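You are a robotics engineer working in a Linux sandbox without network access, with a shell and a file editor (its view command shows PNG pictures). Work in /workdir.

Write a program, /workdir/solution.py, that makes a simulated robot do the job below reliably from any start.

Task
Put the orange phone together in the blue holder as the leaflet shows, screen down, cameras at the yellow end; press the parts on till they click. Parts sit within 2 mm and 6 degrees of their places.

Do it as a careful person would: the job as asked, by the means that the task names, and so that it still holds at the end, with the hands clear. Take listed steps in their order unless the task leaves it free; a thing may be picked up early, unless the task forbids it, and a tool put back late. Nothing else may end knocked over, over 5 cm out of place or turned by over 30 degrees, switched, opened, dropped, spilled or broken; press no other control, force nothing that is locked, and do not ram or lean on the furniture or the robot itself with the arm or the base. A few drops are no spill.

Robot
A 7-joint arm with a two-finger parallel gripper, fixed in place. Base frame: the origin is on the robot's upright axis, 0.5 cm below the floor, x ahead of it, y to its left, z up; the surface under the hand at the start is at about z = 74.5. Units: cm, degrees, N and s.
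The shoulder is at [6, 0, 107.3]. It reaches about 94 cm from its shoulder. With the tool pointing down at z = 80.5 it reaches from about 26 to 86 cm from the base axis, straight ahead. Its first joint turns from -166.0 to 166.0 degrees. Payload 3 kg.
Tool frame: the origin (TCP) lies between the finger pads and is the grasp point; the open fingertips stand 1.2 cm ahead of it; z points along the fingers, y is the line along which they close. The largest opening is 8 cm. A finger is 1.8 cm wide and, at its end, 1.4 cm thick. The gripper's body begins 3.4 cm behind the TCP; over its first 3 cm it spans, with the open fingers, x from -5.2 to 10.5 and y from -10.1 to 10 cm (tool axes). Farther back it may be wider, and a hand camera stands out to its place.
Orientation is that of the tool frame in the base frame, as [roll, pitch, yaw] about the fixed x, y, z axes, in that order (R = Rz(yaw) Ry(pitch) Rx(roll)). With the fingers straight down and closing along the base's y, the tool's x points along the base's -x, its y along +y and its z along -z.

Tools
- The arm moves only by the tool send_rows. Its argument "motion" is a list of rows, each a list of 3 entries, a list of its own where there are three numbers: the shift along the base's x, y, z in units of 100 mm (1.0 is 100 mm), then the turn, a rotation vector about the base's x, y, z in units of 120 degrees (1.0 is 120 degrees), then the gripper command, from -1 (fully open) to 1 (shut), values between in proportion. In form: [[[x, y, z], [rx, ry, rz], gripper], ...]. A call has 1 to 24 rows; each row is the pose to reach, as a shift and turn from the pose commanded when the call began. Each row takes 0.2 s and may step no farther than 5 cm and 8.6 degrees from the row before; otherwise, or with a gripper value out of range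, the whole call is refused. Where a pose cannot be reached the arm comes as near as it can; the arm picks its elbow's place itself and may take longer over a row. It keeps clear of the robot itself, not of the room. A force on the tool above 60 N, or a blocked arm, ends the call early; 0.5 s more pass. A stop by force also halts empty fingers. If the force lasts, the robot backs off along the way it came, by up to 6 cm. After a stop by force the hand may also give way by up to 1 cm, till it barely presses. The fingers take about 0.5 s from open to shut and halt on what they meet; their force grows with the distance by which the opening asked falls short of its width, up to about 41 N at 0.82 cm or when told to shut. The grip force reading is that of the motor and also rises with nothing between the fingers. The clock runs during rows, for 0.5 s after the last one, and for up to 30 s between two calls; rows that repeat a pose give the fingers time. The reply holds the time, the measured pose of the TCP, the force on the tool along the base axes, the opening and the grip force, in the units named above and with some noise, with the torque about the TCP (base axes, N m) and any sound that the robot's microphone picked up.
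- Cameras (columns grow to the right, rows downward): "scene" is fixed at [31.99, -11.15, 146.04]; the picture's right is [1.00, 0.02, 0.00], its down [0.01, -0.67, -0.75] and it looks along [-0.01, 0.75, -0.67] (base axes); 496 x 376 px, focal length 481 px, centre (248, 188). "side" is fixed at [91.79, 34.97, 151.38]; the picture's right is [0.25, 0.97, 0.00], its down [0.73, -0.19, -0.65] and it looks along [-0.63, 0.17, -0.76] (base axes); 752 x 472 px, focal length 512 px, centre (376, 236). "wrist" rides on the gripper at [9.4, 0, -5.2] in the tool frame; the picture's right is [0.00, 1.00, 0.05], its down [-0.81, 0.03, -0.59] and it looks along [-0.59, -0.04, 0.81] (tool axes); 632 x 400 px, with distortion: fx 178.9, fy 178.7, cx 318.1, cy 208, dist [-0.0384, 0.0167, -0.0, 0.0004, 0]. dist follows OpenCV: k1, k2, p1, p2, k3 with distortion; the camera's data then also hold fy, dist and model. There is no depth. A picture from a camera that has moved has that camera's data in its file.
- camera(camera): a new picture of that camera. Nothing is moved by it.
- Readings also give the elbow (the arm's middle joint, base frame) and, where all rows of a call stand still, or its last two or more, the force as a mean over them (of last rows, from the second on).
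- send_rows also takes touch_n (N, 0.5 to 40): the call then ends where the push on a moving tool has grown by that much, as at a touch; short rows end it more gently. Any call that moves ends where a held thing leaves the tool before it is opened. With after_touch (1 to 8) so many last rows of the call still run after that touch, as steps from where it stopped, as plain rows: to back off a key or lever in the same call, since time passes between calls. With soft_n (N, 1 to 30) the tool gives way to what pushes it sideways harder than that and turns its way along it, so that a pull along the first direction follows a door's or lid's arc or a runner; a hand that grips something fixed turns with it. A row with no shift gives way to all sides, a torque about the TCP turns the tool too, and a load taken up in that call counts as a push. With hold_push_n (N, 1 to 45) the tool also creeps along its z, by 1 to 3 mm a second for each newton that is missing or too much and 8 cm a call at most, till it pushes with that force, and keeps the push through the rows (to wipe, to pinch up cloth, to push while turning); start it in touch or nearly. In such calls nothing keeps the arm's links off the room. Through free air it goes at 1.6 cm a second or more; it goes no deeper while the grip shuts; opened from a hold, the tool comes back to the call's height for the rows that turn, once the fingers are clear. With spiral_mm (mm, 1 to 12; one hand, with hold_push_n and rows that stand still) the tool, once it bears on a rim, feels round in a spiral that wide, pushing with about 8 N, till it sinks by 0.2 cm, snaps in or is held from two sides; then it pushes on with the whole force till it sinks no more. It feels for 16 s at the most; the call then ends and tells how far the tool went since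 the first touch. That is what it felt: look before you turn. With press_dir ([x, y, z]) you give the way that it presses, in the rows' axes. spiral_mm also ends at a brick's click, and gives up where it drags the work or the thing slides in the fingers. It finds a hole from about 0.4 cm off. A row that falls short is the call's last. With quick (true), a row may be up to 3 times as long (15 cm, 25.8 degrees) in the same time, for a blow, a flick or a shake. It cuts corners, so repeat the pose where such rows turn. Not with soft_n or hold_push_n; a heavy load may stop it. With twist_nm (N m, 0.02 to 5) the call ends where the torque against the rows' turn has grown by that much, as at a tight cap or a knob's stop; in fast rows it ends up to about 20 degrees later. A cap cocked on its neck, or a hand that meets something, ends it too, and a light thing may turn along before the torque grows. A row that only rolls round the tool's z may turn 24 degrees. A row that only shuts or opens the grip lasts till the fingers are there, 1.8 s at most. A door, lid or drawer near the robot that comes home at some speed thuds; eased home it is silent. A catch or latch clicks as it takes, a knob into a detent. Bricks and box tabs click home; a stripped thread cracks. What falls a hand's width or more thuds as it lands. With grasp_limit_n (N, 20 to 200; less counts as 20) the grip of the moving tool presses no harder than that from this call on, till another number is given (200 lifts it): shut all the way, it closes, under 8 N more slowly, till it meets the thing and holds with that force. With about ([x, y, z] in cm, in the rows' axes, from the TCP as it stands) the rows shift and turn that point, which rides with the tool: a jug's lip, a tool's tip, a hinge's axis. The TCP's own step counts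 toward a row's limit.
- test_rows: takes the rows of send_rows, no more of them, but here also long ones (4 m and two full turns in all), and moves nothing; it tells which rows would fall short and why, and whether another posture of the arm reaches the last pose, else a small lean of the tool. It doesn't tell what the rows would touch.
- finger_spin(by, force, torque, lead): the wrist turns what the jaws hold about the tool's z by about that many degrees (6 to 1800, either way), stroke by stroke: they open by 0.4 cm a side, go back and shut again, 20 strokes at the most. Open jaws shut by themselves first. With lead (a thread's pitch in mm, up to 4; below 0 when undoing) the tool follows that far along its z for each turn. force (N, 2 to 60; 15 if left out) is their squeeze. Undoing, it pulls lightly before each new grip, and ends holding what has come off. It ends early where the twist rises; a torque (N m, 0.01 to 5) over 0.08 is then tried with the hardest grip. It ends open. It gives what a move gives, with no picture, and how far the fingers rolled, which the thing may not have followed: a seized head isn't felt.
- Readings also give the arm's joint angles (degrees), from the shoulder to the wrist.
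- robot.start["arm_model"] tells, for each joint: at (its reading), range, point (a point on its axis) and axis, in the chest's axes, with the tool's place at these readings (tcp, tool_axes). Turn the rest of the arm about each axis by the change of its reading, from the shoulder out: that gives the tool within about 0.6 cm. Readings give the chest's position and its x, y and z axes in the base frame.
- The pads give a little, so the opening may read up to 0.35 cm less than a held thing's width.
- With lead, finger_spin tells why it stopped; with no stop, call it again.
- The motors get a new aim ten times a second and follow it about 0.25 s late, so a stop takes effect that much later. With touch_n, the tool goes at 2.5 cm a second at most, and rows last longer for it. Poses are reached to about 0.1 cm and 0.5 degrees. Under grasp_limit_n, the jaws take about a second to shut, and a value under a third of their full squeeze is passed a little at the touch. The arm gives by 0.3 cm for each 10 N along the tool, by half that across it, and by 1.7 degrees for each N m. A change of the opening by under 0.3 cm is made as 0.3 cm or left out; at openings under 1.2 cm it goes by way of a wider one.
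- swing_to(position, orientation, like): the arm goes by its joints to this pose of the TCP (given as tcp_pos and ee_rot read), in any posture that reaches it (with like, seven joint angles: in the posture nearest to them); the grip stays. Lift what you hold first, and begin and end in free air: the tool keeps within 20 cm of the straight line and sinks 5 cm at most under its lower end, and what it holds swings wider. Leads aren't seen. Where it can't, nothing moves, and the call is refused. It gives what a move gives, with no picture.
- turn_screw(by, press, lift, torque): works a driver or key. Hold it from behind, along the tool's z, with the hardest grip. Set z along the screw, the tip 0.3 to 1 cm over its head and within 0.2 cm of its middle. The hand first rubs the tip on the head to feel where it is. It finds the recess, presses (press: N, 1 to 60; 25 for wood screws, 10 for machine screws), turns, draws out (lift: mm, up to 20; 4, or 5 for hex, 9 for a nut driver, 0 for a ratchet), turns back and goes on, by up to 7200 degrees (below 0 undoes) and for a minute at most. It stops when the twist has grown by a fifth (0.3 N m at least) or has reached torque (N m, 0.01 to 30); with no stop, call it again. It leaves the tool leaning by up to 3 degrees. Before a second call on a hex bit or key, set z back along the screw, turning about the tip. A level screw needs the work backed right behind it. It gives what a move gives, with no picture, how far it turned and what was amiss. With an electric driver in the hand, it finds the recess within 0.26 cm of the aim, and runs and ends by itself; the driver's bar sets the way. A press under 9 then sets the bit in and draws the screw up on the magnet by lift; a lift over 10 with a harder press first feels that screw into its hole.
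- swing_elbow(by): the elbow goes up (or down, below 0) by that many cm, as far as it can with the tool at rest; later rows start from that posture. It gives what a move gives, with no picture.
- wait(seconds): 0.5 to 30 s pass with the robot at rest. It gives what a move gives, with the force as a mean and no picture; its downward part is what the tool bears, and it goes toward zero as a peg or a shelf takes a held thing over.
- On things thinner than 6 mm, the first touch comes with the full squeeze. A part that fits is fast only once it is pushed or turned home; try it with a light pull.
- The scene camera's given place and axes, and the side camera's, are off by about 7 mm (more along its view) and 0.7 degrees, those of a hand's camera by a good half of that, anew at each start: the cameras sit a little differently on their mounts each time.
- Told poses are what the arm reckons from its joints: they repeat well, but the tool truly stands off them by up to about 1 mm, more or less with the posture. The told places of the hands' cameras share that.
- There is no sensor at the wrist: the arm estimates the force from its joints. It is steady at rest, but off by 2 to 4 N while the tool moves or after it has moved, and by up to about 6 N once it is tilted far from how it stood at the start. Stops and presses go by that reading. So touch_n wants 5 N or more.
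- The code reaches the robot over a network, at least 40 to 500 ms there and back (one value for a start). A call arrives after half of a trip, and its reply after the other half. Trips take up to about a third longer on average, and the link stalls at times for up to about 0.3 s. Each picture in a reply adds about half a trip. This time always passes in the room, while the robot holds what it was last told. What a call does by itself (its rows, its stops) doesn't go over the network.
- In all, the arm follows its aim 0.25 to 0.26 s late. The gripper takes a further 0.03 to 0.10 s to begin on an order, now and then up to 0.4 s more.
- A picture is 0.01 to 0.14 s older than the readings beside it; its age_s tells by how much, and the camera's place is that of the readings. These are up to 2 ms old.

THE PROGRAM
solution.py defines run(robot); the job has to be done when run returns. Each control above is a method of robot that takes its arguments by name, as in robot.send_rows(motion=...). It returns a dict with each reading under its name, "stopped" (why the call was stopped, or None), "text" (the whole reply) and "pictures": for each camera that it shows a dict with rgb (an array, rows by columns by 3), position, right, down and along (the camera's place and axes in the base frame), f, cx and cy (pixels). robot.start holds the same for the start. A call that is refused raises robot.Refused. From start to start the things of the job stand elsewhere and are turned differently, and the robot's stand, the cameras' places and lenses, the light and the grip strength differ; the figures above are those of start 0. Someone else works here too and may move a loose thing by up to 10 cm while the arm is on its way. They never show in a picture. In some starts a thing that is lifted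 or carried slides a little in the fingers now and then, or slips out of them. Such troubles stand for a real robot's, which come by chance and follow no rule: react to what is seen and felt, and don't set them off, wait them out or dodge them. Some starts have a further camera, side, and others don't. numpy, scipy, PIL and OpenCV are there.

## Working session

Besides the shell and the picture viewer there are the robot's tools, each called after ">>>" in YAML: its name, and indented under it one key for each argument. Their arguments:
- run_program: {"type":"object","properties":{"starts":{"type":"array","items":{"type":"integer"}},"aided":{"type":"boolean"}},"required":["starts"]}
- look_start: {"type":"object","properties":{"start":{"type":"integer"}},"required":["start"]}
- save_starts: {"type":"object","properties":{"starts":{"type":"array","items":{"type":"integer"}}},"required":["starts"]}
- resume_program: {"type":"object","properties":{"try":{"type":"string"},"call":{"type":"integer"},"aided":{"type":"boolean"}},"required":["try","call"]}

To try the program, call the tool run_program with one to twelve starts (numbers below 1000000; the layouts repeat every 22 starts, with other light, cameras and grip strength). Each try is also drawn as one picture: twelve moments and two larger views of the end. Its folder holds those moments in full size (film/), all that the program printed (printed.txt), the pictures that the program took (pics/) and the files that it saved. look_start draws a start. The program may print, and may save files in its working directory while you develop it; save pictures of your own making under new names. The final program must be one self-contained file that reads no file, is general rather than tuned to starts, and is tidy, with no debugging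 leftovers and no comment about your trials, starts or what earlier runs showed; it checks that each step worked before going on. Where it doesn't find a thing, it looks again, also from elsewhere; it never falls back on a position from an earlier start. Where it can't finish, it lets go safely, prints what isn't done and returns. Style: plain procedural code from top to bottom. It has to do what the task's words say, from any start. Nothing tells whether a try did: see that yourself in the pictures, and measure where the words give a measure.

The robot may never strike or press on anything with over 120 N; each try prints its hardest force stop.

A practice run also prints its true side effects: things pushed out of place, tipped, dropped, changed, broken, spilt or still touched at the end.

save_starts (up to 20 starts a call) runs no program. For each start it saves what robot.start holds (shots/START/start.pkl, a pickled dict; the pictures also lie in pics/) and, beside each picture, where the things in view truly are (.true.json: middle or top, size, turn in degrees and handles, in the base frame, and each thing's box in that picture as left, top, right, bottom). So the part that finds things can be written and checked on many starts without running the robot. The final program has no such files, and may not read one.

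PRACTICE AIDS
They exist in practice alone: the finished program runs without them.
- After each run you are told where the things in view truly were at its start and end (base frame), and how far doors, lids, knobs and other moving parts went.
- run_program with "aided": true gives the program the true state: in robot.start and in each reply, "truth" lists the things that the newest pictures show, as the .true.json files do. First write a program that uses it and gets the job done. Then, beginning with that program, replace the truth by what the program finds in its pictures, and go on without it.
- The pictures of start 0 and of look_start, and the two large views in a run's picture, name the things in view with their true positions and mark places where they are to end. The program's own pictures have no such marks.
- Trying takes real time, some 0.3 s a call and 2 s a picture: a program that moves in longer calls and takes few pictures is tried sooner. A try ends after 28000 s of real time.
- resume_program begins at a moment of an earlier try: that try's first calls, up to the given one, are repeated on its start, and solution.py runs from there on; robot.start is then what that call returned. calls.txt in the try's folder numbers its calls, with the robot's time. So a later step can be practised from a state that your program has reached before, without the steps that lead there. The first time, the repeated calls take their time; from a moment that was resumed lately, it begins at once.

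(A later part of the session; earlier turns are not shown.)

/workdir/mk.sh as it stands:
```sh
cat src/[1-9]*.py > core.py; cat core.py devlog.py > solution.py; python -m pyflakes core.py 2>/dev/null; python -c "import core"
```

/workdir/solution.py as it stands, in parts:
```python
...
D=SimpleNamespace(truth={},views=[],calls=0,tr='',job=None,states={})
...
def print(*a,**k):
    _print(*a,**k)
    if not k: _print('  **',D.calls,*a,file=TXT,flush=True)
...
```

>>> run_program:
  starts: [1008,1013,1023,1037,1026,2001,2002,2009,2010]
  aided: true

```text
start 1008: the program ran to its end; ended at 1998 s after 1290 calls; force stops 0; side effects: none; picture: runs/054_start1008/film.png
truly, at the start (base frame, cm): screen frame middle [15.4, 70.0, 75.9], turned -14.0 degrees; orange flex strip middle [39.8, 47.2, 75.7], turned 122.0 degrees; green main board middle [39.7, 56.8, 75.5], turned -36.0 degrees; blue charge board middle [32.9, 48.6, 75.7], turned 134.0 degrees; black earpiece middle [49.4, 50.0, 75.6], turned -37.0 degrees; silver memory module middle [53.5, 46.5, 75.5], turned 108.0 degrees; copper heat spreader middle [58.9, 43.5, 75.5], turned 129.0 degrees; large black camera middle [45.7, 44.9, 75.7], turned 150.0 degrees; small gold camera middle [50.4, 41.9, 75.7], turned -37.0 degrees; round vibration motor middle [51.4, 33.2, 75.6], turned -34.0 degrees; white loudspeaker middle [42.7, 40.6, 75.6], turned -60.0 degrees; yellow-edged battery middle [7.0, 76.9, 75.8], turned -178.0 degrees; charging coil middle [3.9, 67.6, 75.7], turned 6.0 degrees; orange back shell middle [-5.7, 72.9, 75.9], turned -30.0 degrees; lens cover middle [47.0, 37.0, 75.6], turned -1.0 degrees; round fingerprint reader middle [55.0, 38.4, 75.6], turned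 -48.0 degrees
truly, at the end (base frame, cm): screen frame middle [26.9, 64.4, 76.5], turned -33.0 degrees; orange flex strip middle [26.3, 63.5, 76.9], turned 147.0 degrees; green main board middle [29.2, 68.1, 76.7], turned -33.0 degrees; blue charge board middle [23.9, 59.8, 76.8], turned -33.0 degrees; black earpiece middle [31.4, 68.3, 77.0], turned -33.0 degrees; silver memory module middle [30.2, 66.9, 77.0], turned 148.0 degrees; copper heat spreader middle [28.0, 68.3, 76.9], turned 147.0 degrees; large black camera middle [28.4, 70.1, 77.1], turned 147.0 degrees; small gold camera middle [29.8, 69.3, 77.1], turned -32.0 degrees; round vibration motor middle [22.4, 60.4, 77.0], turned -21.0 degrees; white loudspeaker middle [25.1, 58.7, 77.1], turned -33.0 degrees; yellow-edged battery middle [26.3, 63.5, 76.9], turned -33.0 degrees; charging coil middle [26.3, 63.5, 77.1], turned -33.0 degrees; orange back shell middle [26.9, 64.4, 77.0], turned -33.0 degrees; lens cover middle [29.1, 69.7, 77.7], turned -33.0 degrees; round fingerprint reader middle [28.3, 66.6, 77.7], turned -90.0 degrees
heat spreader: it is not in the fingers
heat spreader: the fingers met something beside it
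heat spreader: the fingers met something beside it
heat spreader: the fingers met something beside it
heat spreader: the fingers met something beside it
heat spreader: the fingers met something beside it
heat spreader: the fingers met something beside it
heat spreader: the fingers met something beside it
heat spreader: the fingers met something beside it
small camera: it is not in the fingers
fingerprint reader: it is not in the fingers
fingerprint reader: the fingers met something beside it
fingerprint reader: the fingers met something beside it
fingerprint reader: the fingers met something beside it
fingerprint reader: the fingers met something beside it

start 1013: the program ran to its end; ended at 1362 s after 856 calls; force stops 0; side effects: none; picture: runs/054_start1013/film.png
truly, at the start (base frame, cm): screen frame middle [64.8, 5.9, 75.2], turned -82.0 degrees; orange flex strip middle [51.4, 39.6, 75.1], turned 99.0 degrees; green main board middle [47.6, 32.5, 75.0], turned -108.0 degrees; blue charge board middle [57.1, 34.7, 75.1], turned 101.0 degrees; black earpiece middle [44.8, 43.7, 75.0], turned 99.0 degrees; silver memory module middle [43.9, 48.9, 75.0], turned 99.0 degrees; copper heat spreader middle [43.1, 53.9, 74.9], turned -81.0 degrees; large black camera middle [54.8, 56.2, 75.1], turned 111.0 degrees; small gold camera middle [49.7, 49.9, 75.1], turned 99.0 degrees; round vibration motor middle [48.8, 55.1, 75.0], turned 99.0 degrees; white loudspeaker middle [56.4, 45.6, 75.0], turned 99.0 degrees; yellow-edged battery middle [62.0, -6.1, 75.1], turned 98.0 degrees; charging coil middle [71.3, -5.4, 75.0], turned -71.0 degrees; orange back shell middle [67.3, -15.5, 75.2], turned -79.0 degrees; lens cover middle [55.5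, 51.4, 75.0], turned 116.0 degrees; round fingerprint reader middle [50.7, 44.7, 75.0], turned -75.0 degrees
truly, at the end (base frame, cm): screen frame middle [65.3, 21.8, 75.8], turned -89.0 degrees; orange flex strip middle [64.2, 21.8, 76.2], turned 91.0 degrees; green main board middle [69.6, 21.9, 76.0], turned -89.0 degrees; blue charge board middle [59.9, 21.7, 76.1], turned -89.0 degrees; black earpiece middle [70.9, 20.3, 76.3], turned 91.0 degrees; silver memory module middle [69.2, 20.5, 76.3], turned 91.0 degrees; copper heat spreader middle [69.1, 23.0, 76.2], turned -89.0 degrees; large black camera middle [70.8, 23.7, 76.4], turned 92.0 degrees; small gold camera middle [70.8, 22.1, 76.4], turned 91.0 degrees; round vibration motor middle [59.6, 23.2, 76.3], turned 55.0 degrees; white loudspeaker middle [59.7, 20.1, 76.3], turned -88.0 degrees; yellow-edged battery middle [64.2, 21.8, 76.2], turned -89.0 degrees; charging coil middle [64.2, 21.8, 76.4], turned -89.0 degrees; orange back shell middle [65.3, 21.8, 76.3], turned -89.0 degrees; lens cover middle [70.8, 22.9, 77.0], turned 92.0 degrees; round fingerprint reader middle [67.8, 21.9, 77.0], turned -125.0 degrees

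start 1023: the program ran to its end; ended at 1183 s after 839 calls; force stops 0; side effects: none; picture: runs/054_start1023/film.png
truly, at the start (base frame, cm): screen frame middle [76.1, 10.5, 75.8], turned -63.0 degrees; orange flex strip middle [40.2, 66.8, 75.7], turned -106.0 degrees; green main board middle [42.2, 73.7, 75.5], turned -85.0 degrees; blue charge board middle [32.8, 70.5, 75.6], turned -63.0 degrees; black earpiece middle [45.9, 62.8, 75.6], turned 76.0 degrees; silver memory module middle [47.5, 57.6, 75.5], turned -68.0 degrees; copper heat spreader middle [49.5, 52.3, 75.5], turned 115.0 degrees; large black camera middle [37.4, 49.3, 75.7], turned 126.0 degrees; small gold camera middle [40.0, 60.8, 75.7], turned 104.0 degrees; round vibration motor middle [43.6, 50.8, 75.6], turned -101.0 degrees; white loudspeaker middle [34.7, 59.4, 75.6], turned -75.0 degrees; yellow-edged battery middle [76.0, 22.2, 75.6], turned 146.0 degrees; charging coil middle [66.4, 17.2, 75.6], turned 89.0 degrees; orange back shell middle [67.0, 30.6, 75.7], turned 119.0 degrees; lens cover middle [36.4, 53.9, 75.6], turned 111.0 degrees; round fingerprint reader middle [42.0, 55.9, 75.5], turned 93.0 degrees
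truly, at the end (base frame, cm): screen frame middle [56.7, 39.0, 76.4], turned -59.0 degrees; orange flex strip middle [55.6, 38.4, 76.8], turned -59.0 degrees; green main board middle [60.6, 41.3, 76.6], turned -59.0 degrees; blue charge board middle [51.7, 36.1, 76.7], turned -59.0 degrees; black earpiece middle [62.6, 40.5, 76.9], turned 121.0 degrees; silver memory module middle [60.9, 39.8, 76.9], turned -60.0 degrees; copper heat spreader middle [59.5, 42.1, 76.8], turned 121.0 degrees; large black camera middle [60.8, 43.6, 77.0], turned 121.0 degrees; small gold camera middle [61.6, 42.1, 77.0], turned 29.0 degrees; round vibration motor middle [50.7, 37.3, 76.9], turned -119.0 degrees; white loudspeaker middle [52.3, 34.5, 76.9], turned -58.0 degrees; yellow-edged battery middle [55.6, 38.4, 76.8], turned -60.0 degrees; charging coil middle [55.6, 38.4, 77.0], turned 121.0 degrees; orange back shell middle [56.7, 39.0, 76.9], turned -59.0 degrees; lens cover middle [61.1, 42.9, 77.6], turned 121.0 degrees; round fingerprint reader middle [59.0, 40.4, 77.6], turned 68.0 degrees

start 1037: the program ran to its end; ended at 2088 s after 1277 calls; force stops 1, the hardest at 68 N; side effects: ph rest r was pushed out of place; picture: runs/054_start1037/film.png
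truly, at the start (base frame, cm): screen frame middle [30.6, 70.3, 75.3], turned -66.0 degrees; orange flex strip middle [62.1, 44.2, 75.5], turned 150.0 degrees; green main board middle [60.8, 52.3, 75.3], turned 120.0 degrees; blue charge board middle [54.6, 46.1, 75.4], turned -37.0 degrees; black earpiece middle [70.4, 44.2, 75.4], turned 138.0 degrees; silver memory module middle [74.5, 40.0, 75.3], turned -44.0 degrees; copper heat spreader middle [78.9, 35.7, 75.3], turned 118.0 degrees; large black camera middle [66.3, 40.1, 75.4], turned -46.0 degrees; small gold camera middle [70.2, 27.4, 75.4], turned -68.0 degrees; round vibration motor middle [74.5, 31.5, 75.4], turned -46.0 degrees; white loudspeaker middle [62.3, 36.5, 75.4], turned 135.0 degrees; yellow-edged battery middle [29.5, 79.3, 75.2], turned -59.0 degrees; charging coil middle [21.8, 74.7, 75.1], turned 118.0 degrees; orange back shell middle [20.2, 84.2, 75.3], turned 136.0 degrees; lens cover middle [66.0, 31.5, 75.4], turned -50.0 degrees; round fingerprint reader middle [70.4, 35.8, 75.3], turned -59.0 degrees
truly, at the end (base frame, cm): screen frame middle [47.4, 60.7, 75.9], turned -51.0 degrees; orange flex strip middle [46.6, 60.0, 76.2], turned 129.0 degrees; green main board middle [50.4, 63.2, 76.0], turned -51.0 degrees; blue charge board middle [43.5, 57.6, 76.1], turned -51.0 degrees; black earpiece middle [52.3, 62.7, 76.3], turned 128.0 degrees; silver memory module middle [50.9, 61.9, 76.3], turned -52.0 degrees; copper heat spreader middle [49.4, 63.7, 76.2], turned 129.0 degrees; large black camera middle [35.8, 53.9, 74.1], turned 64.0 degrees; small gold camera middle [54.3, 23.9, 74.4], turned -59.0 degrees; round vibration motor middle [60.4, 28.8, 75.4], turned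 -47.0 degrees; white loudspeaker middle [48.3, 33.9, 75.4], turned 136.0 degrees; yellow-edged battery middle [29.5, 79.3, 75.2], turned -59.0 degrees; charging coil middle [21.8, 74.7, 75.1], turned 118.0 degrees; orange back shell middle [20.2, 84.2, 75.3], turned 136.0 degrees; lens cover middle [50.9, 28.6, 74.3], turned -49.0 degrees; round fingerprint reader middle [56.4, 33.1, 75.3], turned -62.0 degrees
memory module: it is not in the fingers
memory module: it is not in the fingers
memory module: the fingers met something beside it
Not done: lost. Parts not in the phone: large camera, small camera, loudspeaker, vibration motor, battery, charging coil, back shell, fingerprint reader, lens cover.

start 1026: the program ran to its end; ended at 40 s after 18 calls; force stops 1, the hardest at 233 N; side effects: none; picture: runs/054_start1026/film.png
truly, at the start (base frame, cm): screen frame middle [73.3, 9.9, 75.4], turned -48.0 degrees; orange flex strip middle [38.4, 62.1, 75.3], turned -24.0 degrees; green main board middle [33.8, 68.7, 75.2], turned -56.0 degrees; blue charge board middle [30.6, 60.9, 75.3], turned -26.0 degrees; black earpiece middle [46.4, 64.7, 75.2], turned -12.0 degrees; silver memory module middle [42.1, 54.6, 75.2], turned 81.0 degrees; copper heat spreader middle [56.5, 59.9, 75.1], turned -9.0 degrees; large black camera middle [51.8, 62.4, 75.3], turned 145.0 degrees; small gold camera middle [49.3, 57.3, 75.3], turned -24.0 degrees; round vibration motor middle [54.9, 54.9, 75.2], turned -24.0 degrees; white loudspeaker middle [44.1, 60.0, 75.2], turned 74.0 degrees; yellow-edged battery middle [69.9, 19.7, 75.3], turned 129.0 degrees; charging coil middle [63.4, 14.4, 75.2], turned 158.0 degrees; orange back shell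 middle [59.9, 23.1, 75.4], turned -59.0 degrees; lens cover middle [46.9, 51.9, 75.2], turned -7.0 degrees; round fingerprint reader middle [52.5, 49.7, 75.2], turned -26.0 degrees
truly, at the end (base frame, cm): screen frame middle [73.3, 9.9, 75.4], turned -48.0 degrees; orange flex strip middle [38.4, 62.1, 75.3], turned -24.0 degrees; green main board middle [33.8, 68.7, 75.2], turned -56.0 degrees; blue charge board middle [30.6, 60.9, 75.3], turned -26.0 degrees; black earpiece middle [46.4, 64.7, 75.2], turned -12.0 degrees; silver memory module middle [42.1, 54.6, 75.2], turned 81.0 degrees; copper heat spreader middle [56.5, 59.9, 75.1], turned -9.0 degrees; large black camera middle [51.8, 62.4, 75.3], turned 145.0 degrees; small gold camera middle [49.3, 57.3, 75.3], turned -24.0 degrees; round vibration motor middle [54.9, 54.9, 75.2], turned -24.0 degrees; white loudspeaker middle [44.1, 60.0, 75.2], turned 74.0 degrees; yellow-edged battery middle [69.9, 19.7, 75.3], turned 129.0 degrees; charging coil middle [63.4, 14.4, 75.2], turned 158.0 degrees; orange back shell middle [59.9, 23.1, 75.4], turned -59.0 degrees; lens cover middle [46.9, 51.9, 75.2], turned -7.0 degrees; round fingerprint reader middle [52.5, 49.7, 75.2], turned -26.0 degrees
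Not done: the hand was stopped on its way. Parts not in the phone: screen frame, charge board, main board, flex strip, earpiece, memory module, heat spreader, large camera, small camera, loudspeaker, vibration motor, battery, charging coil, back shell, fingerprint reader, lens cover.

start 2001: the program ran to its end; ended at 1212 s after 813 calls; force stops 1, the hardest at 60 N; side effects: none; picture: runs/054_start2001/film.png
truly, at the start (base frame, cm): screen frame middle [40.5, 56.5, 76.4], turned -43.0 degrees; orange flex strip middle [61.0, 28.7, 76.4], turned -60.0 degrees; green main board middle [62.0, 37.6, 76.2], turned 127.0 degrees; blue charge board middle [53.2, 32.0, 76.3], turned -83.0 degrees; black earpiece middle [68.8, 26.9, 76.3], turned 123.0 degrees; silver memory module middle [64.5, 10.2, 76.2], turned 40.0 degrees; copper heat spreader middle [74.7, 16.3, 76.2], turned 97.0 degrees; large black camera middle [70.0, 13.6, 76.3], turned -78.0 degrees; small gold camera middle [66.7, 18.6, 76.3], turned -60.0 degrees; round vibration motor middle [64.2, 23.8, 76.3], turned -69.0 degrees; white loudspeaker middle [58.8, 20.5, 76.3], turned -90.0 degrees; yellow-edged battery middle [44.4, 67.5, 76.3], turned -85.0 degrees; charging coil middle [35.4, 64.0, 76.2], turned -61.0 degrees; orange back shell middle [35.6, 75.5, 76.3], turned 109.0 degrees; lens cover middle [61.1, 15.6, 76.3], turned -44.0 degrees; round fingerprint reader middle [72.0, 21.6, 76.2], turned 137.0 degrees
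truly, at the end (base frame, cm): screen frame middle [57.4, 48.0, 77.0], turned -56.0 degrees; orange flex strip middle [56.5, 47.3, 77.4], turned -56.0 degrees; green main board middle [61.1, 50.4, 77.2], turned -56.0 degrees; blue charge board middle [52.8, 44.9, 77.3], turned -56.0 degrees; black earpiece middle [63.1, 49.7, 77.5], turned 123.0 degrees; silver memory module middle [61.5, 48.9, 77.5], turned 123.0 degrees; copper heat spreader middle [60.0, 51.1, 77.4], turned 123.0 degrees; large black camera middle [61.1, 52.6, 77.6], turned -56.0 degrees; small gold camera middle [62.0, 51.2, 77.6], turned -56.0 degrees; white loudspeaker middle [53.5, 43.4, 77.5], turned -56.0 degrees; yellow-edged battery middle [56.5, 47.3, 77.3], turned -56.0 degrees; charging coil middle [56.5, 47.3, 77.6], turned -56.0 degrees; orange back shell middle [57.4, 48.0, 77.5], turned -57.0 degrees; lens cover middle [61.6, 51.9, 78.2], turned -57.0 degrees; round fingerprint reader middle [59.6, 49.4, 78.2], turned 152.0 degrees; leaflet middle [79.3, 56.6, 87.7], turned -62.0 degrees

start 2002: the program ran to its end; ended at 1391 s after 822 calls; force stops 0; side effects: none; picture: runs/054_start2002/film.png
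truly, at the start (base frame, cm): screen frame middle [27.0, 75.8, 76.6], turned 157.0 degrees; orange flex strip middle [51.1, 50.2, 76.4], turned -69.0 degrees; green main board middle [53.8, 58.1, 76.2], turned 125.0 degrees; blue charge board middle [44.6, 54.4, 76.4], turned 123.0 degrees; black earpiece middle [58.2, 47.9, 76.3], turned -71.0 degrees; silver memory module middle [48.0, 43.3, 76.2], turned 104.0 degrees; copper heat spreader middle [62.0, 37.6, 76.2], turned 129.0 degrees; large black camera middle [55.1, 40.1, 76.4], turned -81.0 degrees; small gold camera middle [52.8, 45.0, 76.4], turned 104.0 degrees; round vibration motor middle [56.9, 35.4, 76.3], turned -69.0 degrees; white loudspeaker middle [60.6, 42.1, 76.3], turned -63.0 degrees; yellow-edged battery middle [16.3, 82.6, 76.5], turned 158.0 degrees; charging coil middle [13.9, 73.4, 76.4], turned -13.0 degrees; orange back shell middle [5.0, 79.5, 76.6], turned 176.0 degrees; lens cover middle [49.6, 37.8, 76.3], turned 98.0 degrees; round fingerprint reader middle [51.5, 33.2, 76.3], turned -69.0 degrees
truly, at the end (base frame, cm): screen frame middle [36.1, 66.1, 77.3], turned -37.0 degrees; orange flex strip middle [35.4, 65.1, 77.6], turned -37.0 degrees; green main board middle [38.8, 69.7, 77.4], turned -37.0 degrees; blue charge board middle [32.7, 61.5, 77.5], turned -37.0 degrees; black earpiece middle [41.0, 69.6, 77.8], turned -37.0 degrees; silver memory module middle [39.7, 68.4, 77.7], turned 143.0 degrees; copper heat spreader middle [37.6, 69.9, 77.7], turned 143.0 degrees; large black camera middle [38.2, 71.8, 77.8], turned -36.0 degrees; small gold camera middle [39.5, 70.8, 77.8], turned 143.0 degrees; round vibration motor middle [31.3, 62.3, 77.7], turned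 -54.0 degrees; white loudspeaker middle [33.9, 60.3, 77.8], turned -36.0 degrees; yellow-edged battery middle [35.4, 65.1, 77.6], turned -37.0 degrees; orange back shell middle [36.1, 66.1, 77.7], turned -37.0 degrees; lens cover middle [38.8, 71.3, 78.5], turned 143.0 degrees; round fingerprint reader middle [37.7, 68.2, 78.4], turned -57.0 degrees; leaflet middle [54.2, 86.3, 87.2], turned -43.0 degrees

start 2009: the program ran to its end; ended at 1376 s after 835 calls; force stops 0; side effects: none; picture: runs/054_start2009/film.png
truly, at the start (base frame, cm): screen frame middle [23.5, 60.3, 76.7], turned 138.0 degrees; orange flex strip middle [52.8, 43.4, 76.6], turned -78.0 degrees; green main board middle [56.9, 51.4, 76.4], turned 70.0 degrees; blue charge board middle [46.4, 49.1, 76.5], turned 136.0 degrees; black earpiece middle [60.2, 38.9, 76.4], turned 85.0 degrees; silver memory module middle [61.2, 33.0, 76.4], turned -78.0 degrees; copper heat spreader middle [62.1, 27.0, 76.3], turned 107.0 degrees; large black camera middle [50.7, 24.8, 76.5], turned -75.0 degrees; small gold camera middle [55.4, 31.8, 76.5], turned -78.0 degrees; round vibration motor middle [56.7, 25.8, 76.4], turned -78.0 degrees; white loudspeaker middle [48.2, 36.4, 76.4], turned -78.0 degrees; yellow-edged battery middle [16.1, 70.8, 76.6], turned -31.0 degrees; charging coil middle [11.0, 61.9, 76.5], turned 139.0 degrees; orange back shell middle [3.9, 70.8, 76.7], turned -33.0 degrees; lens cover middle [49.0, 30.3, 76.4], turned 119.0 degrees; round fingerprint reader middle [53.9, 37.7, 76.4], turned -69.0 degrees
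truly, at the end (base frame, cm): screen frame middle [37.1, 60.1, 77.4], turned -41.0 degrees; orange flex strip middle [36.3, 59.3, 77.7], turned -42.0 degrees; green main board middle [40.1, 63.5, 77.5], turned -41.0 degrees; blue charge board middle [33.3, 55.9, 77.6], turned -41.0 degrees; silver memory module middle [40.9, 62.2, 77.8], turned -41.0 degrees; copper heat spreader middle [38.9, 63.9, 77.8], turned 139.0 degrees; large black camera middle [39.6, 65.7, 77.9], turned -41.0 degrees; white loudspeaker middle [34.4, 54.6, 77.9], turned -42.0 degrees; yellow-edged battery middle [36.3, 59.3, 77.7], turned -41.0 degrees; charging coil middle [36.3, 59.3, 77.9], turned 139.0 degrees; orange back shell middle [37.1, 60.1, 77.8], turned -41.0 degrees; lens cover middle [40.1, 65.2, 78.6], turned 139.0 degrees; round fingerprint reader middle [38.9, 62.2, 78.5], turned -56.0 degrees; leaflet middle [57.1, 77.7, 86.9], turned -35.0 degrees; housing parts rest middle [13.7, 66.0, 75.9], turned -34.0 degrees; module rest middle [54.0, 38.2, 75.4], turned -78.0 degrees

start 2010: the program ran to its end; ended at 1385 s after 866 calls; force stops 0; side effects: none; picture: runs/054_start2010/film.png
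truly, at the start (base frame, cm): screen frame middle [23.2, 64.9, 76.6], turned 101.0 degrees; orange flex strip middle [53.1, 43.4, 76.7], turned -59.0 degrees; green main board middle [53.9, 51.0, 76.5], turned -47.0 degrees; blue charge board middle [45.9, 46.2, 76.6], turned 109.0 degrees; black earpiece middle [60.5, 41.9, 76.6], turned -59.0 degrees; silver memory module middle [63.3, 37.6, 76.5], turned -56.0 degrees; copper heat spreader middle [66.3, 32.9, 76.5], turned -77.0 degrees; large black camera middle [55.7, 39.0, 76.6], turned -59.0 degrees; small gold camera middle [56.6, 27.0, 76.6], turned 110.0 degrees; round vibration motor middle [61.1, 30.1, 76.6], turned 121.0 degrees; white loudspeaker middle [51.0, 36.1, 76.6], turned -59.0 degrees; yellow-edged battery middle [25.8, 74.1, 76.5], turned 87.0 degrees; charging coil middle [17.4, 71.2, 76.4], turned -83.0 degrees; orange back shell middle [18.1, 81.8, 76.5], turned 93.0 degrees; lens cover middle [54.1, 31.4, 76.6], turned -31.0 degrees; round fingerprint reader middle [58.5, 34.3, 76.6], turned 110.0 degrees
truly, at the end (base frame, cm): screen frame middle [39.3, 58.4, 77.1], turned -47.0 degrees; orange flex strip middle [38.5, 57.7, 77.5], turned -47.0 degrees; green main board middle [42.2, 61.1, 77.3], turned -47.0 degrees; blue charge board middle [35.6, 55.0, 77.4], turned -47.0 degrees; silver memory module middle [42.8, 59.8, 77.5], turned -47.0 degrees; copper heat spreader middle [41.2, 61.5, 77.5], turned -47.0 degrees; large black camera middle [42.0, 63.0, 77.6], turned -47.0 degrees; white loudspeaker middle [36.4, 53.7, 77.6], turned -46.0 degrees; yellow-edged battery middle [38.5, 57.7, 77.4], turned -48.0 degrees; charging coil middle [38.5, 57.7, 77.6], turned -48.0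 degrees; orange back shell middle [39.3, 58.4, 77.5], turned -47.0 degrees; lens cover middle [42.4, 62.5, 78.2], turned -46.0 degrees; round fingerprint reader middle [41.0, 60.0, 78.2], turned 147.0 degrees; leaflet middle [58.4, 75.8, 88.9], turned -45.0 degrees; housing parts rest middle [22.0, 73.0, 75.8], turned -73.0 degrees; module rest middle [55.5, 39.4, 75.5], turned -59.0 degrees
```

```bash
cd /workdir; cat runs/054_start1026/log.txt; cat runs/054_start1026/calls.txt | cut -c1-250; ls runs/054_start1026 runs/054_start1026/pics
```

```text
  push 15  6/-3:-8.6 10/-1:-8.6 2/-1:-8.6
    ! 17 ['stopped in row 2: the force on the tool passed its limit at '] (57.18 38.93 77.50) -144.8
  ** 17 Not done: the hand was stopped on its way. Parts not in the phone: screen frame, charge board, main board, flex strip, earpiece, memory module, heat spreader, large camera, small camera, loudspeaker, vibration motor, battery, charging coil, back shell, fingerprint reader, lens cover.
cpu 9.367570612
1 10.0 s swing_to
2 10.2 s camera
3 14.0 s send_rows
4 14.2 s camera
5 15.8 s send_rows
6 16.0 s camera
7 17.7 s send_rows
8 17.9 s camera
9 20.5 s send_rows
10 25.2 s send_rows
11 29.9 s send_rows
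12 32.2 s send_rows
13 33.3 s send_rows
14 34.4 s send_rows
15 35.9 s send_rows
16 37.9 s send_rows
17 38.9 s send_rows
18 40.3 s send_rows
runs/054_start1026:
calls.txt
film
film.png
log.pkl
log.txt
pics
printed.txt
solution.py
states.pkl

runs/054_start1026/pics:
000_scene.json
000_scene.png
000_side.json
000_side.png
000_wrist.json
000_wrist.png
003_wrist.json
003_wrist.png
005_wrist.json
005_wrist.png
008_wrist.json
008_wrist.png
010_wrist.json
010_wrist.png
```

View /workdir/runs/054_start1026/film.png

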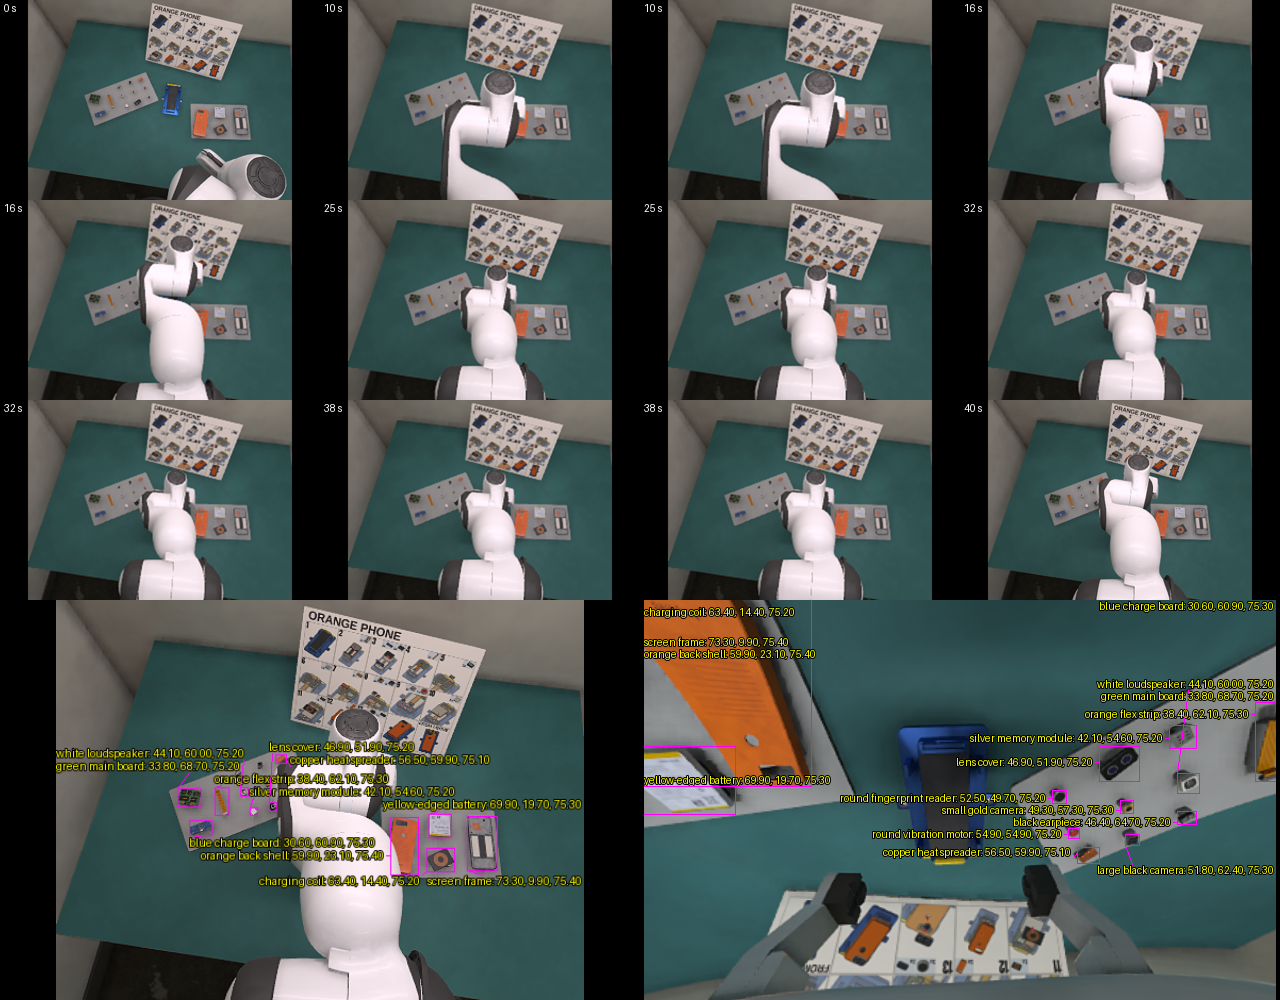

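```bash
cd /workdir && sh mk.sh && cat >> solution.py <<'E'
@hook
def h_send(old,job,steps,**k):
    if D.calls>=11: print('ROWS',D.calls+1,job.opening,[(np.round(a,2).tolist(),np.round(b,1).tolist()) for a,b in steps][:8])
    old(job,steps,**k)
    if D.calls>=12: print(job.reading['text'][:700].replace('\n',' | ').split('chest')[0], job.holder[:3,3],job.clear_height)
    if D.calls>=17: raise SystemExit
E
```

```text
(no output)
```

>>> run_program:
  starts: [1026]
  aided: true

```text
start 1026: the program ran to its end; ended at 37 s after 17 calls; force stops 0; side effects: none; picture: runs/055_start1026/film.png
truly, at the start (base frame, cm): screen frame middle [73.3, 9.9, 75.4], turned -48.0 degrees; orange flex strip middle [38.4, 62.1, 75.3], turned -24.0 degrees; green main board middle [33.8, 68.7, 75.2], turned -56.0 degrees; blue charge board middle [30.6, 60.9, 75.3], turned -26.0 degrees; black earpiece middle [46.4, 64.7, 75.2], turned -12.0 degrees; silver memory module middle [42.1, 54.6, 75.2], turned 81.0 degrees; copper heat spreader middle [56.5, 59.9, 75.1], turned -9.0 degrees; large black camera middle [51.8, 62.4, 75.3], turned 145.0 degrees; small gold camera middle [49.3, 57.3, 75.3], turned -24.0 degrees; round vibration motor middle [54.9, 54.9, 75.2], turned -24.0 degrees; white loudspeaker middle [44.1, 60.0, 75.2], turned 74.0 degrees; yellow-edged battery middle [69.9, 19.7, 75.3], turned 129.0 degrees; charging coil middle [63.4, 14.4, 75.2], turned 158.0 degrees; orange back shell middle [59.9, 23.1, 75.4], turned -59.0 degrees; lens cover middle [46.9, 51.9, 75.2], turned -7.0 degrees; round fingerprint reader middle [52.5, 49.7, 75.2], turned -26.0 degrees
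truly, at the end (base frame, cm): screen frame middle [73.3, 9.9, 75.4], turned -48.0 degrees; orange flex strip middle [38.4, 62.1, 75.3], turned -24.0 degrees; green main board middle [33.8, 68.7, 75.2], turned -56.0 degrees; blue charge board middle [30.6, 60.9, 75.3], turned -26.0 degrees; black earpiece middle [46.4, 64.7, 75.2], turned -12.0 degrees; silver memory module middle [42.1, 54.6, 75.2], turned 81.0 degrees; copper heat spreader middle [56.5, 59.9, 75.1], turned -9.0 degrees; large black camera middle [51.8, 62.4, 75.3], turned 145.0 degrees; small gold camera middle [49.3, 57.3, 75.3], turned -24.0 degrees; round vibration motor middle [54.9, 54.9, 75.2], turned -24.0 degrees; white loudspeaker middle [44.1, 60.0, 75.2], turned 74.0 degrees; yellow-edged battery middle [69.9, 19.7, 75.3], turned 129.0 degrees; charging coil middle [63.4, 14.4, 75.2], turned 158.0 degrees; orange back shell middle [59.9, 23.1, 75.4], turned -59.0 degrees; lens cover middle [46.9, 51.9, 75.2], turned -7.0 degrees; round fingerprint reader middle [52.5, 49.7, 75.2], turned -26.0 degrees
   ] 82.3
ROWS 13 0 [([-0.03, -0.02, -0.1], [0.0, 0.0, 0.0]), ([-0.05, -0.04, -0.2], [0.0, 0.0, 0.0])]
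t: 31.8 | tcp_pos: [57.5, 38.61, 76.87] | ee_rot: [-179.9, 0.0, -145.0] | contact_force: [1.0, 0.7, 5.0] | moment: [0.01, 0.19, -0.13] | opening: 0.0 | grasp_force: 27.1 | joint angles: [36.2, 42.6, 0.7, 103.8, -1.0, 33.7, 2.5] | elbow: [28.1, 16.31, 125.0] | joints allow a turn about the tool's z of: [150.0, -240.0] |  [59.11930348 39.74957641 76.54      ] 82.3
ROWS 14 0 [([-0.02, -0.02, -0.1], [0.0, 0.0, 0.0]), ([-0.04, -0.03, -0.2], [0.0, 0.0, 0.0])]
t: 32.9 | tcp_pos: [57.5, 38.61, 76.87] | ee_rot: [-180.0, 0.0, -145.0] | contact_force: [0.0, -0.2, 8.8] | moment: [0.02, 0.21, -0.13] | opening: 0.0 | grasp_force: 27.1 | joint angles: [36.2, 42.6, 0.7, 103.8, -0.9, 33.6, 2.4] | elbow: [28.1, 16.31, 125.0] | joints allow a turn about the tool's z of: [150.0, -240.0] |  [59.11930348 39.74957641 76.54      ] 82.3
ROWS 15 0 [([0.03, 0.02, 0.12], [0.0, 0.0, 0.0]), ([0.06, 0.04, 0.24], [0.0, 0.0, 0.0]), ([0.09, 0.07, 0.4], [0.0, 0.0, 0.0]), ([0.09, 0.07, 0.4], [0.0, 0.0, 0.0])]
t: 34.4 | tcp_pos: [57.49, 38.61, 76.88] | ee_rot: [-179.8, -0.2, -145.0] | contact_force: [0.5, 0.1, 1.7] | moment: [-0.05, 0.19, -0.13] | opening: 0.0 | grasp_force: 27.2 | joint angles: [36.3, 42.6, 0.6, 103.7, -1.0, 33.9, 2.5] | elbow: [28.1, 16.31, 125.0] | joints allow a turn about the tool's z of: [150.0, -240.0] |  [59.11930348 39.74957641 76.54      ] 82.3
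ROWS 16 8.0 [([0.0, 0.0, 0.9], [0.0, -0.0, 0.0]), ([0.0, 0.0, 1.81], [0.0, -0.0, 0.0]), ([0.0, 0.0, 2.71], [0.0, -0.0, 0.0]), ([0.0, 0.0, 2.71], [0.0, 0.0, 0.0])]
t: 35.8 | tcp_pos: [57.54, 38.64, 79.53] | ee_rot: [179.9, -0.2, -144.9] | contact_force: [0.8, -0.1, 0.5] | moment: [-0.01, 0.07, -0.04] | opening: 7.99 | grasp_force: 0.0 | joint angles: [35.9, 39.4, 1.0, 104.6, -0.9, 36.2, 2.3] | elbow: [27.29, 15.59, 126.5] | joints allow a turn about the tool's z of: [150.0, -240.0] |  [59.11930348 39.74957641 75.67      ] 78.37
ROWS 17 8.0 [([1.83, -0.71, 0.16], [0.0, -0.1, -0.0]), ([3.66, -1.42, 0.32], [0.0, -0.2, -0.1]), ([3.66, -1.42, 0.32], [0.0, -0.2, -0.1])]
t: 37.1 | tcp_pos: [61.22, 37.17, 79.87] | ee_rot: [179.9, -0.2, -144.9] | contact_force: [-0.2, -1.3, -0.9] | moment: [0.1, 0.0, 0.02] | opening: 7.99 | grasp_force: 0.1 | joint angles: [33.2, 42.0, 0.8, 99.1, -0.7, 39.2, -0.7] | elbow: [28.68, 15.01, 125.3] | joints allow a turn about the tool's z of: [150.0, -240.0] |  [59.11930348 39.74957641 75.67      ] 78.37
```

```bash
cd /workdir && cat > solution.py <<'E'
def run(robot):
    print(robot.start['text'][:900])
E
ls -la runs/054_start1026/film
```

```text
total 2320
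drwxr-xr-x 2 agent agent   4096 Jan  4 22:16 .
drwxr-xr-x 4 agent agent   4096 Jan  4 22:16 ..
-rw-r--r-- 1 agent agent 233667 Jan  1  1970 00_0s.png
-rw-r--r-- 1 agent agent 190767 Jan  1  1970 01_10s.png
-rw-r--r-- 1 agent agent 190767 Jan  1  1970 02_10s.png
-rw-r--r-- 1 agent agent 181492 Jan  1  1970 03_16s.png
-rw-r--r-- 1 agent agent 181492 Jan  1  1970 04_16s.png
-rw-r--r-- 1 agent agent 189465 Jan  1  1970 05_25s.png
-rw-r--r-- 1 agent agent 189465 Jan  1  1970 06_25s.png
-rw-r--r-- 1 agent agent 190607 Jan  1  1970 07_32s.png
-rw-r--r-- 1 agent agent 190607 Jan  1  1970 08_32s.png
-rw-r--r-- 1 agent agent 190101 Jan  1  1970 09_38s.png
-rw-r--r-- 1 agent agent 190101 Jan  1  1970 10_38s.png
-rw-r--r-- 1 agent agent 219984 Jan  1  1970 11_40s.png
```

>>> resume_program:
  try: "054_start1026"
  call: 16

```text
start 1026: the program ran to its end; ended at 38 s after 0 calls; force stops 0; side effects: none; picture: runs/056_start1026/film.png
truly, at the start (base frame, cm): screen frame middle [73.3, 9.9, 75.4], turned -48.0 degrees; orange flex strip middle [38.4, 62.1, 75.3], turned -24.0 degrees; green main board middle [33.8, 68.7, 75.2], turned -56.0 degrees; blue charge board middle [30.6, 60.9, 75.3], turned -26.0 degrees; black earpiece middle [46.4, 64.7, 75.2], turned -12.0 degrees; silver memory module middle [42.1, 54.6, 75.2], turned 81.0 degrees; copper heat spreader middle [56.5, 59.9, 75.1], turned -9.0 degrees; large black camera middle [51.8, 62.4, 75.3], turned 145.0 degrees; small gold camera middle [49.3, 57.3, 75.3], turned -24.0 degrees; round vibration motor middle [54.9, 54.9, 75.2], turned -24.0 degrees; white loudspeaker middle [44.1, 60.0, 75.2], turned 74.0 degrees; yellow-edged battery middle [69.9, 19.7, 75.3], turned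 129.0 degrees; charging coil middle [63.4, 14.4, 75.2], turned 158.0 degrees; orange back shell middle [59.9, 23.1, 75.4], turned -59.0 degrees; lens cover middle [46.9, 51.9, 75.2], turned -7.0 degrees; round fingerprint reader middle [52.5, 49.7, 75.2], turned -26.0 degrees
truly, at the end (base frame, cm): screen frame middle [73.3, 9.9, 75.4], turned -48.0 degrees; orange flex strip middle [38.4, 62.1, 75.3], turned -24.0 degrees; green main board middle [33.8, 68.7, 75.2], turned -56.0 degrees; blue charge board middle [30.6, 60.9, 75.3], turned -26.0 degrees; black earpiece middle [46.4, 64.7, 75.2], turned -12.0 degrees; silver memory module middle [42.1, 54.6, 75.2], turned 81.0 degrees; copper heat spreader middle [56.5, 59.9, 75.1], turned -9.0 degrees; large black camera middle [51.8, 62.4, 75.3], turned 145.0 degrees; small gold camera middle [49.3, 57.3, 75.3], turned -24.0 degrees; round vibration motor middle [54.9, 54.9, 75.2], turned -24.0 degrees; white loudspeaker middle [44.1, 60.0, 75.2], turned 74.0 degrees; yellow-edged battery middle [69.9, 19.7, 75.3], turned 129.0 degrees; charging coil middle [63.4, 14.4, 75.2], turned 158.0 degrees; orange back shell middle [59.9, 23.1, 75.4], turned -59.0 degrees; lens cover middle [46.9, 51.9, 75.2], turned -7.0 degrees; round fingerprint reader middle [52.5, 49.7, 75.2], turned -26.0 degrees
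t: 37.9
tcp_pos: [57.06, 39.16, 76.97]
ee_rot: [179.7, 0.1, -144.8]
contact_force: [14.6, 21.1, -52.5]
moment: [0.57, -0.26, 0.0]
opening: 2.9
grasp_force: 0.0
joint angles: [36.5, 42.0, 1.0, 104.5, -0.7, 33.3, 2.6]
elbow: [27.89, 16.3, 125.18]
joints allow a turn about the tool's z of: [150.0, -240.0]
chest position: [0.14, 0.12, 107.3]
chest axes: [[1.0, 0.0, -0.0013], [0.0, 1.0, -0.0012], [0.0013, 0.0012, 1.0]]
```

>>> resume_program:
  try: "054_start1026"
  call: 17

```text
start 1026: the program ran to its end; ended at 39 s after 0 calls; force stops 1, the hardest at 233 N; side effects: none; picture: runs/057_start1026/film.png
truly, at the start (base frame, cm): screen frame middle [73.3, 9.9, 75.4], turned -48.0 degrees; orange flex strip middle [38.4, 62.1, 75.3], turned -24.0 degrees; green main board middle [33.8, 68.7, 75.2], turned -56.0 degrees; blue charge board middle [30.6, 60.9, 75.3], turned -26.0 degrees; black earpiece middle [46.4, 64.7, 75.2], turned -12.0 degrees; silver memory module middle [42.1, 54.6, 75.2], turned 81.0 degrees; copper heat spreader middle [56.5, 59.9, 75.1], turned -9.0 degrees; large black camera middle [51.8, 62.4, 75.3], turned 145.0 degrees; small gold camera middle [49.3, 57.3, 75.3], turned -24.0 degrees; round vibration motor middle [54.9, 54.9, 75.2], turned -24.0 degrees; white loudspeaker middle [44.1, 60.0, 75.2], turned 74.0 degrees; yellow-edged battery middle [69.9, 19.7, 75.3], turned 129.0 degrees; charging coil middle [63.4, 14.4, 75.2], turned 158.0 degrees; orange back shell middle [59.9, 23.1, 75.4], turned -59.0 degrees; lens cover middle [46.9, 51.9, 75.2], turned -7.0 degrees; round fingerprint reader middle [52.5, 49.7, 75.2], turned -26.0 degrees
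truly, at the end (base frame, cm): screen frame middle [73.3, 9.9, 75.4], turned -48.0 degrees; orange flex strip middle [38.4, 62.1, 75.3], turned -24.0 degrees; green main board middle [33.8, 68.7, 75.2], turned -56.0 degrees; blue charge board middle [30.6, 60.9, 75.3], turned -26.0 degrees; black earpiece middle [46.4, 64.7, 75.2], turned -12.0 degrees; silver memory module middle [42.1, 54.6, 75.2], turned 81.0 degrees; copper heat spreader middle [56.5, 59.9, 75.1], turned -9.0 degrees; large black camera middle [51.8, 62.4, 75.3], turned 145.0 degrees; small gold camera middle [49.3, 57.3, 75.3], turned -24.0 degrees; round vibration motor middle [54.9, 54.9, 75.2], turned -24.0 degrees; white loudspeaker middle [44.1, 60.0, 75.2], turned 74.0 degrees; yellow-edged battery middle [69.9, 19.7, 75.3], turned 129.0 degrees; charging coil middle [63.4, 14.4, 75.2], turned 158.0 degrees; orange back shell middle [59.9, 23.1, 75.4], turned -59.0 degrees; lens cover middle [46.9, 51.9, 75.2], turned -7.0 degrees; round fingerprint reader middle [52.5, 49.7, 75.2], turned -26.0 degrees
t: 38.9
tcp_pos: [57.2, 38.94, 77.49]
ee_rot: [179.1, -0.7, -144.8]
contact_force: [0.7, -0.2, -0.2]
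moment: [0.0, -0.22, 0.19]
opening: 2.88
grasp_force: 0.0
joint angles: [35.6, 41.8, 1.6, 103.8, -0.3, 35.0, 1.9]
elbow: [27.99, 16.0, 125.28]
joints allow a turn about the tool's z of: [150.0, -240.0]
chest position: [0.02, 0.02, 107.28]
chest axes: [[1.0, -0.0001, -0.0002], [0.0001, 1.0, -0.0005], [0.0002, 0.0005, 1.0]]
stops so far: 1, the hardest at 233 N
stopped in row 2: the force on the tool passed its limit at 233 N (the readings are from after the stop); the commanded pose is now the measured one
```

```bash
cd /workdir && cat > solution.py <<'E'
import numpy as np
def run(robot):
    def go(tag,rows,op,**k):
        r=robot.send_rows(motion=[[list(np.divide(s,10)),[0,0,0],1-2*op/8] for s in rows],**k)
        print(tag,r['t'],r['tcp_pos'],r['contact_force'],r['opening'],r['grasp_force'],r['stopped']);return r
    go('relieve',[(-.1,.1,-1),(-.2,.3,-2),(-.43,.55,-2.6)],2.9)
    up=[(0,0,.5*i) for i in range(1,6)]
    r=go('up',up,2.9,touch_n=20)
    if not r['stopped']: return
    go('down',[(0,0,-.3),(0,0,-.6)],2.9)
    go('close',[(0,0,0)]*2,0)
    r=go('up',up,0,touch_n=20)
    if not r['stopped']: return
    go('down',[(0,0,-.3),(0,0,-.6)],0)
    go('open',[(0,0,0)]*2,6)
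    r=go('up',up,6,touch_n=20)
E
```

```text
(no output)
```

>>> resume_program:
  try: "054_start1026"
  call: 16

```text
start 1026: the program ran to its end; ended at 45 s after 5 calls; force stops 0; side effects: none; picture: runs/058_start1026/film.png
truly, at the start (base frame, cm): screen frame middle [73.3, 9.9, 75.4], turned -48.0 degrees; orange flex strip middle [38.4, 62.1, 75.3], turned -24.0 degrees; green main board middle [33.8, 68.7, 75.2], turned -56.0 degrees; blue charge board middle [30.6, 60.9, 75.3], turned -26.0 degrees; black earpiece middle [46.4, 64.7, 75.2], turned -12.0 degrees; silver memory module middle [42.1, 54.6, 75.2], turned 81.0 degrees; copper heat spreader middle [56.5, 59.9, 75.1], turned -9.0 degrees; large black camera middle [51.8, 62.4, 75.3], turned 145.0 degrees; small gold camera middle [49.3, 57.3, 75.3], turned -24.0 degrees; round vibration motor middle [54.9, 54.9, 75.2], turned -24.0 degrees; white loudspeaker middle [44.1, 60.0, 75.2], turned 74.0 degrees; yellow-edged battery middle [69.9, 19.7, 75.3], turned 129.0 degrees; charging coil middle [63.4, 14.4, 75.2], turned 158.0 degrees; orange back shell middle [59.9, 23.1, 75.4], turned -59.0 degrees; lens cover middle [46.9, 51.9, 75.2], turned -7.0 degrees; round fingerprint reader middle [52.5, 49.7, 75.2], turned -26.0 degrees
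truly, at the end (base frame, cm): screen frame middle [73.3, 9.9, 75.4], turned -48.0 degrees; orange flex strip middle [38.4, 62.1, 75.3], turned -24.0 degrees; green main board middle [33.8, 68.7, 75.2], turned -56.0 degrees; blue charge board middle [30.6, 60.9, 75.3], turned -26.0 degrees; black earpiece middle [46.4, 64.7, 75.2], turned -12.0 degrees; silver memory module middle [42.1, 54.6, 75.2], turned 81.0 degrees; copper heat spreader middle [56.5, 59.9, 75.1], turned -9.0 degrees; large black camera middle [51.8, 62.4, 75.3], turned 145.0 degrees; small gold camera middle [49.3, 57.3, 75.3], turned -24.0 degrees; round vibration motor middle [54.9, 54.9, 75.2], turned -24.0 degrees; white loudspeaker middle [44.1, 60.0, 75.2], turned 74.0 degrees; yellow-edged battery middle [69.9, 19.7, 75.3], turned 129.0 degrees; charging coil middle [63.4, 14.4, 75.2], turned 158.0 degrees; orange back shell middle [59.9, 23.1, 75.4], turned -59.0 degrees; lens cover middle [46.9, 51.9, 75.2], turned -7.0 degrees; round fingerprint reader middle [52.5, 49.7, 75.2], turned -26.0 degrees
relieve 39.2 [57.05, 39.15, 76.99] [2.7, -3.8, -0.5] 2.9 0.1 None
up 40.6 [57.05, 39.15, 76.99] [1.1, -2.6, -1.9] 2.9 0.1 stopped in row 4: the force on the tool changed by as much as was asked; the commanded pose now lies on the row's line, as far along as the tool got
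down 41.6 [57.05, 39.15, 76.99] [-4.1, -9.7, 9.9] 2.9 0.1 None
close 43.1 [57.12, 39.18, 76.88] [0.2, -4.2, 6.8] 0.0 27.1 None
up 44.8 [56.91, 39.39, 78.94] [0.5, -0.9, 0.5] 0.0 26.8 None
```

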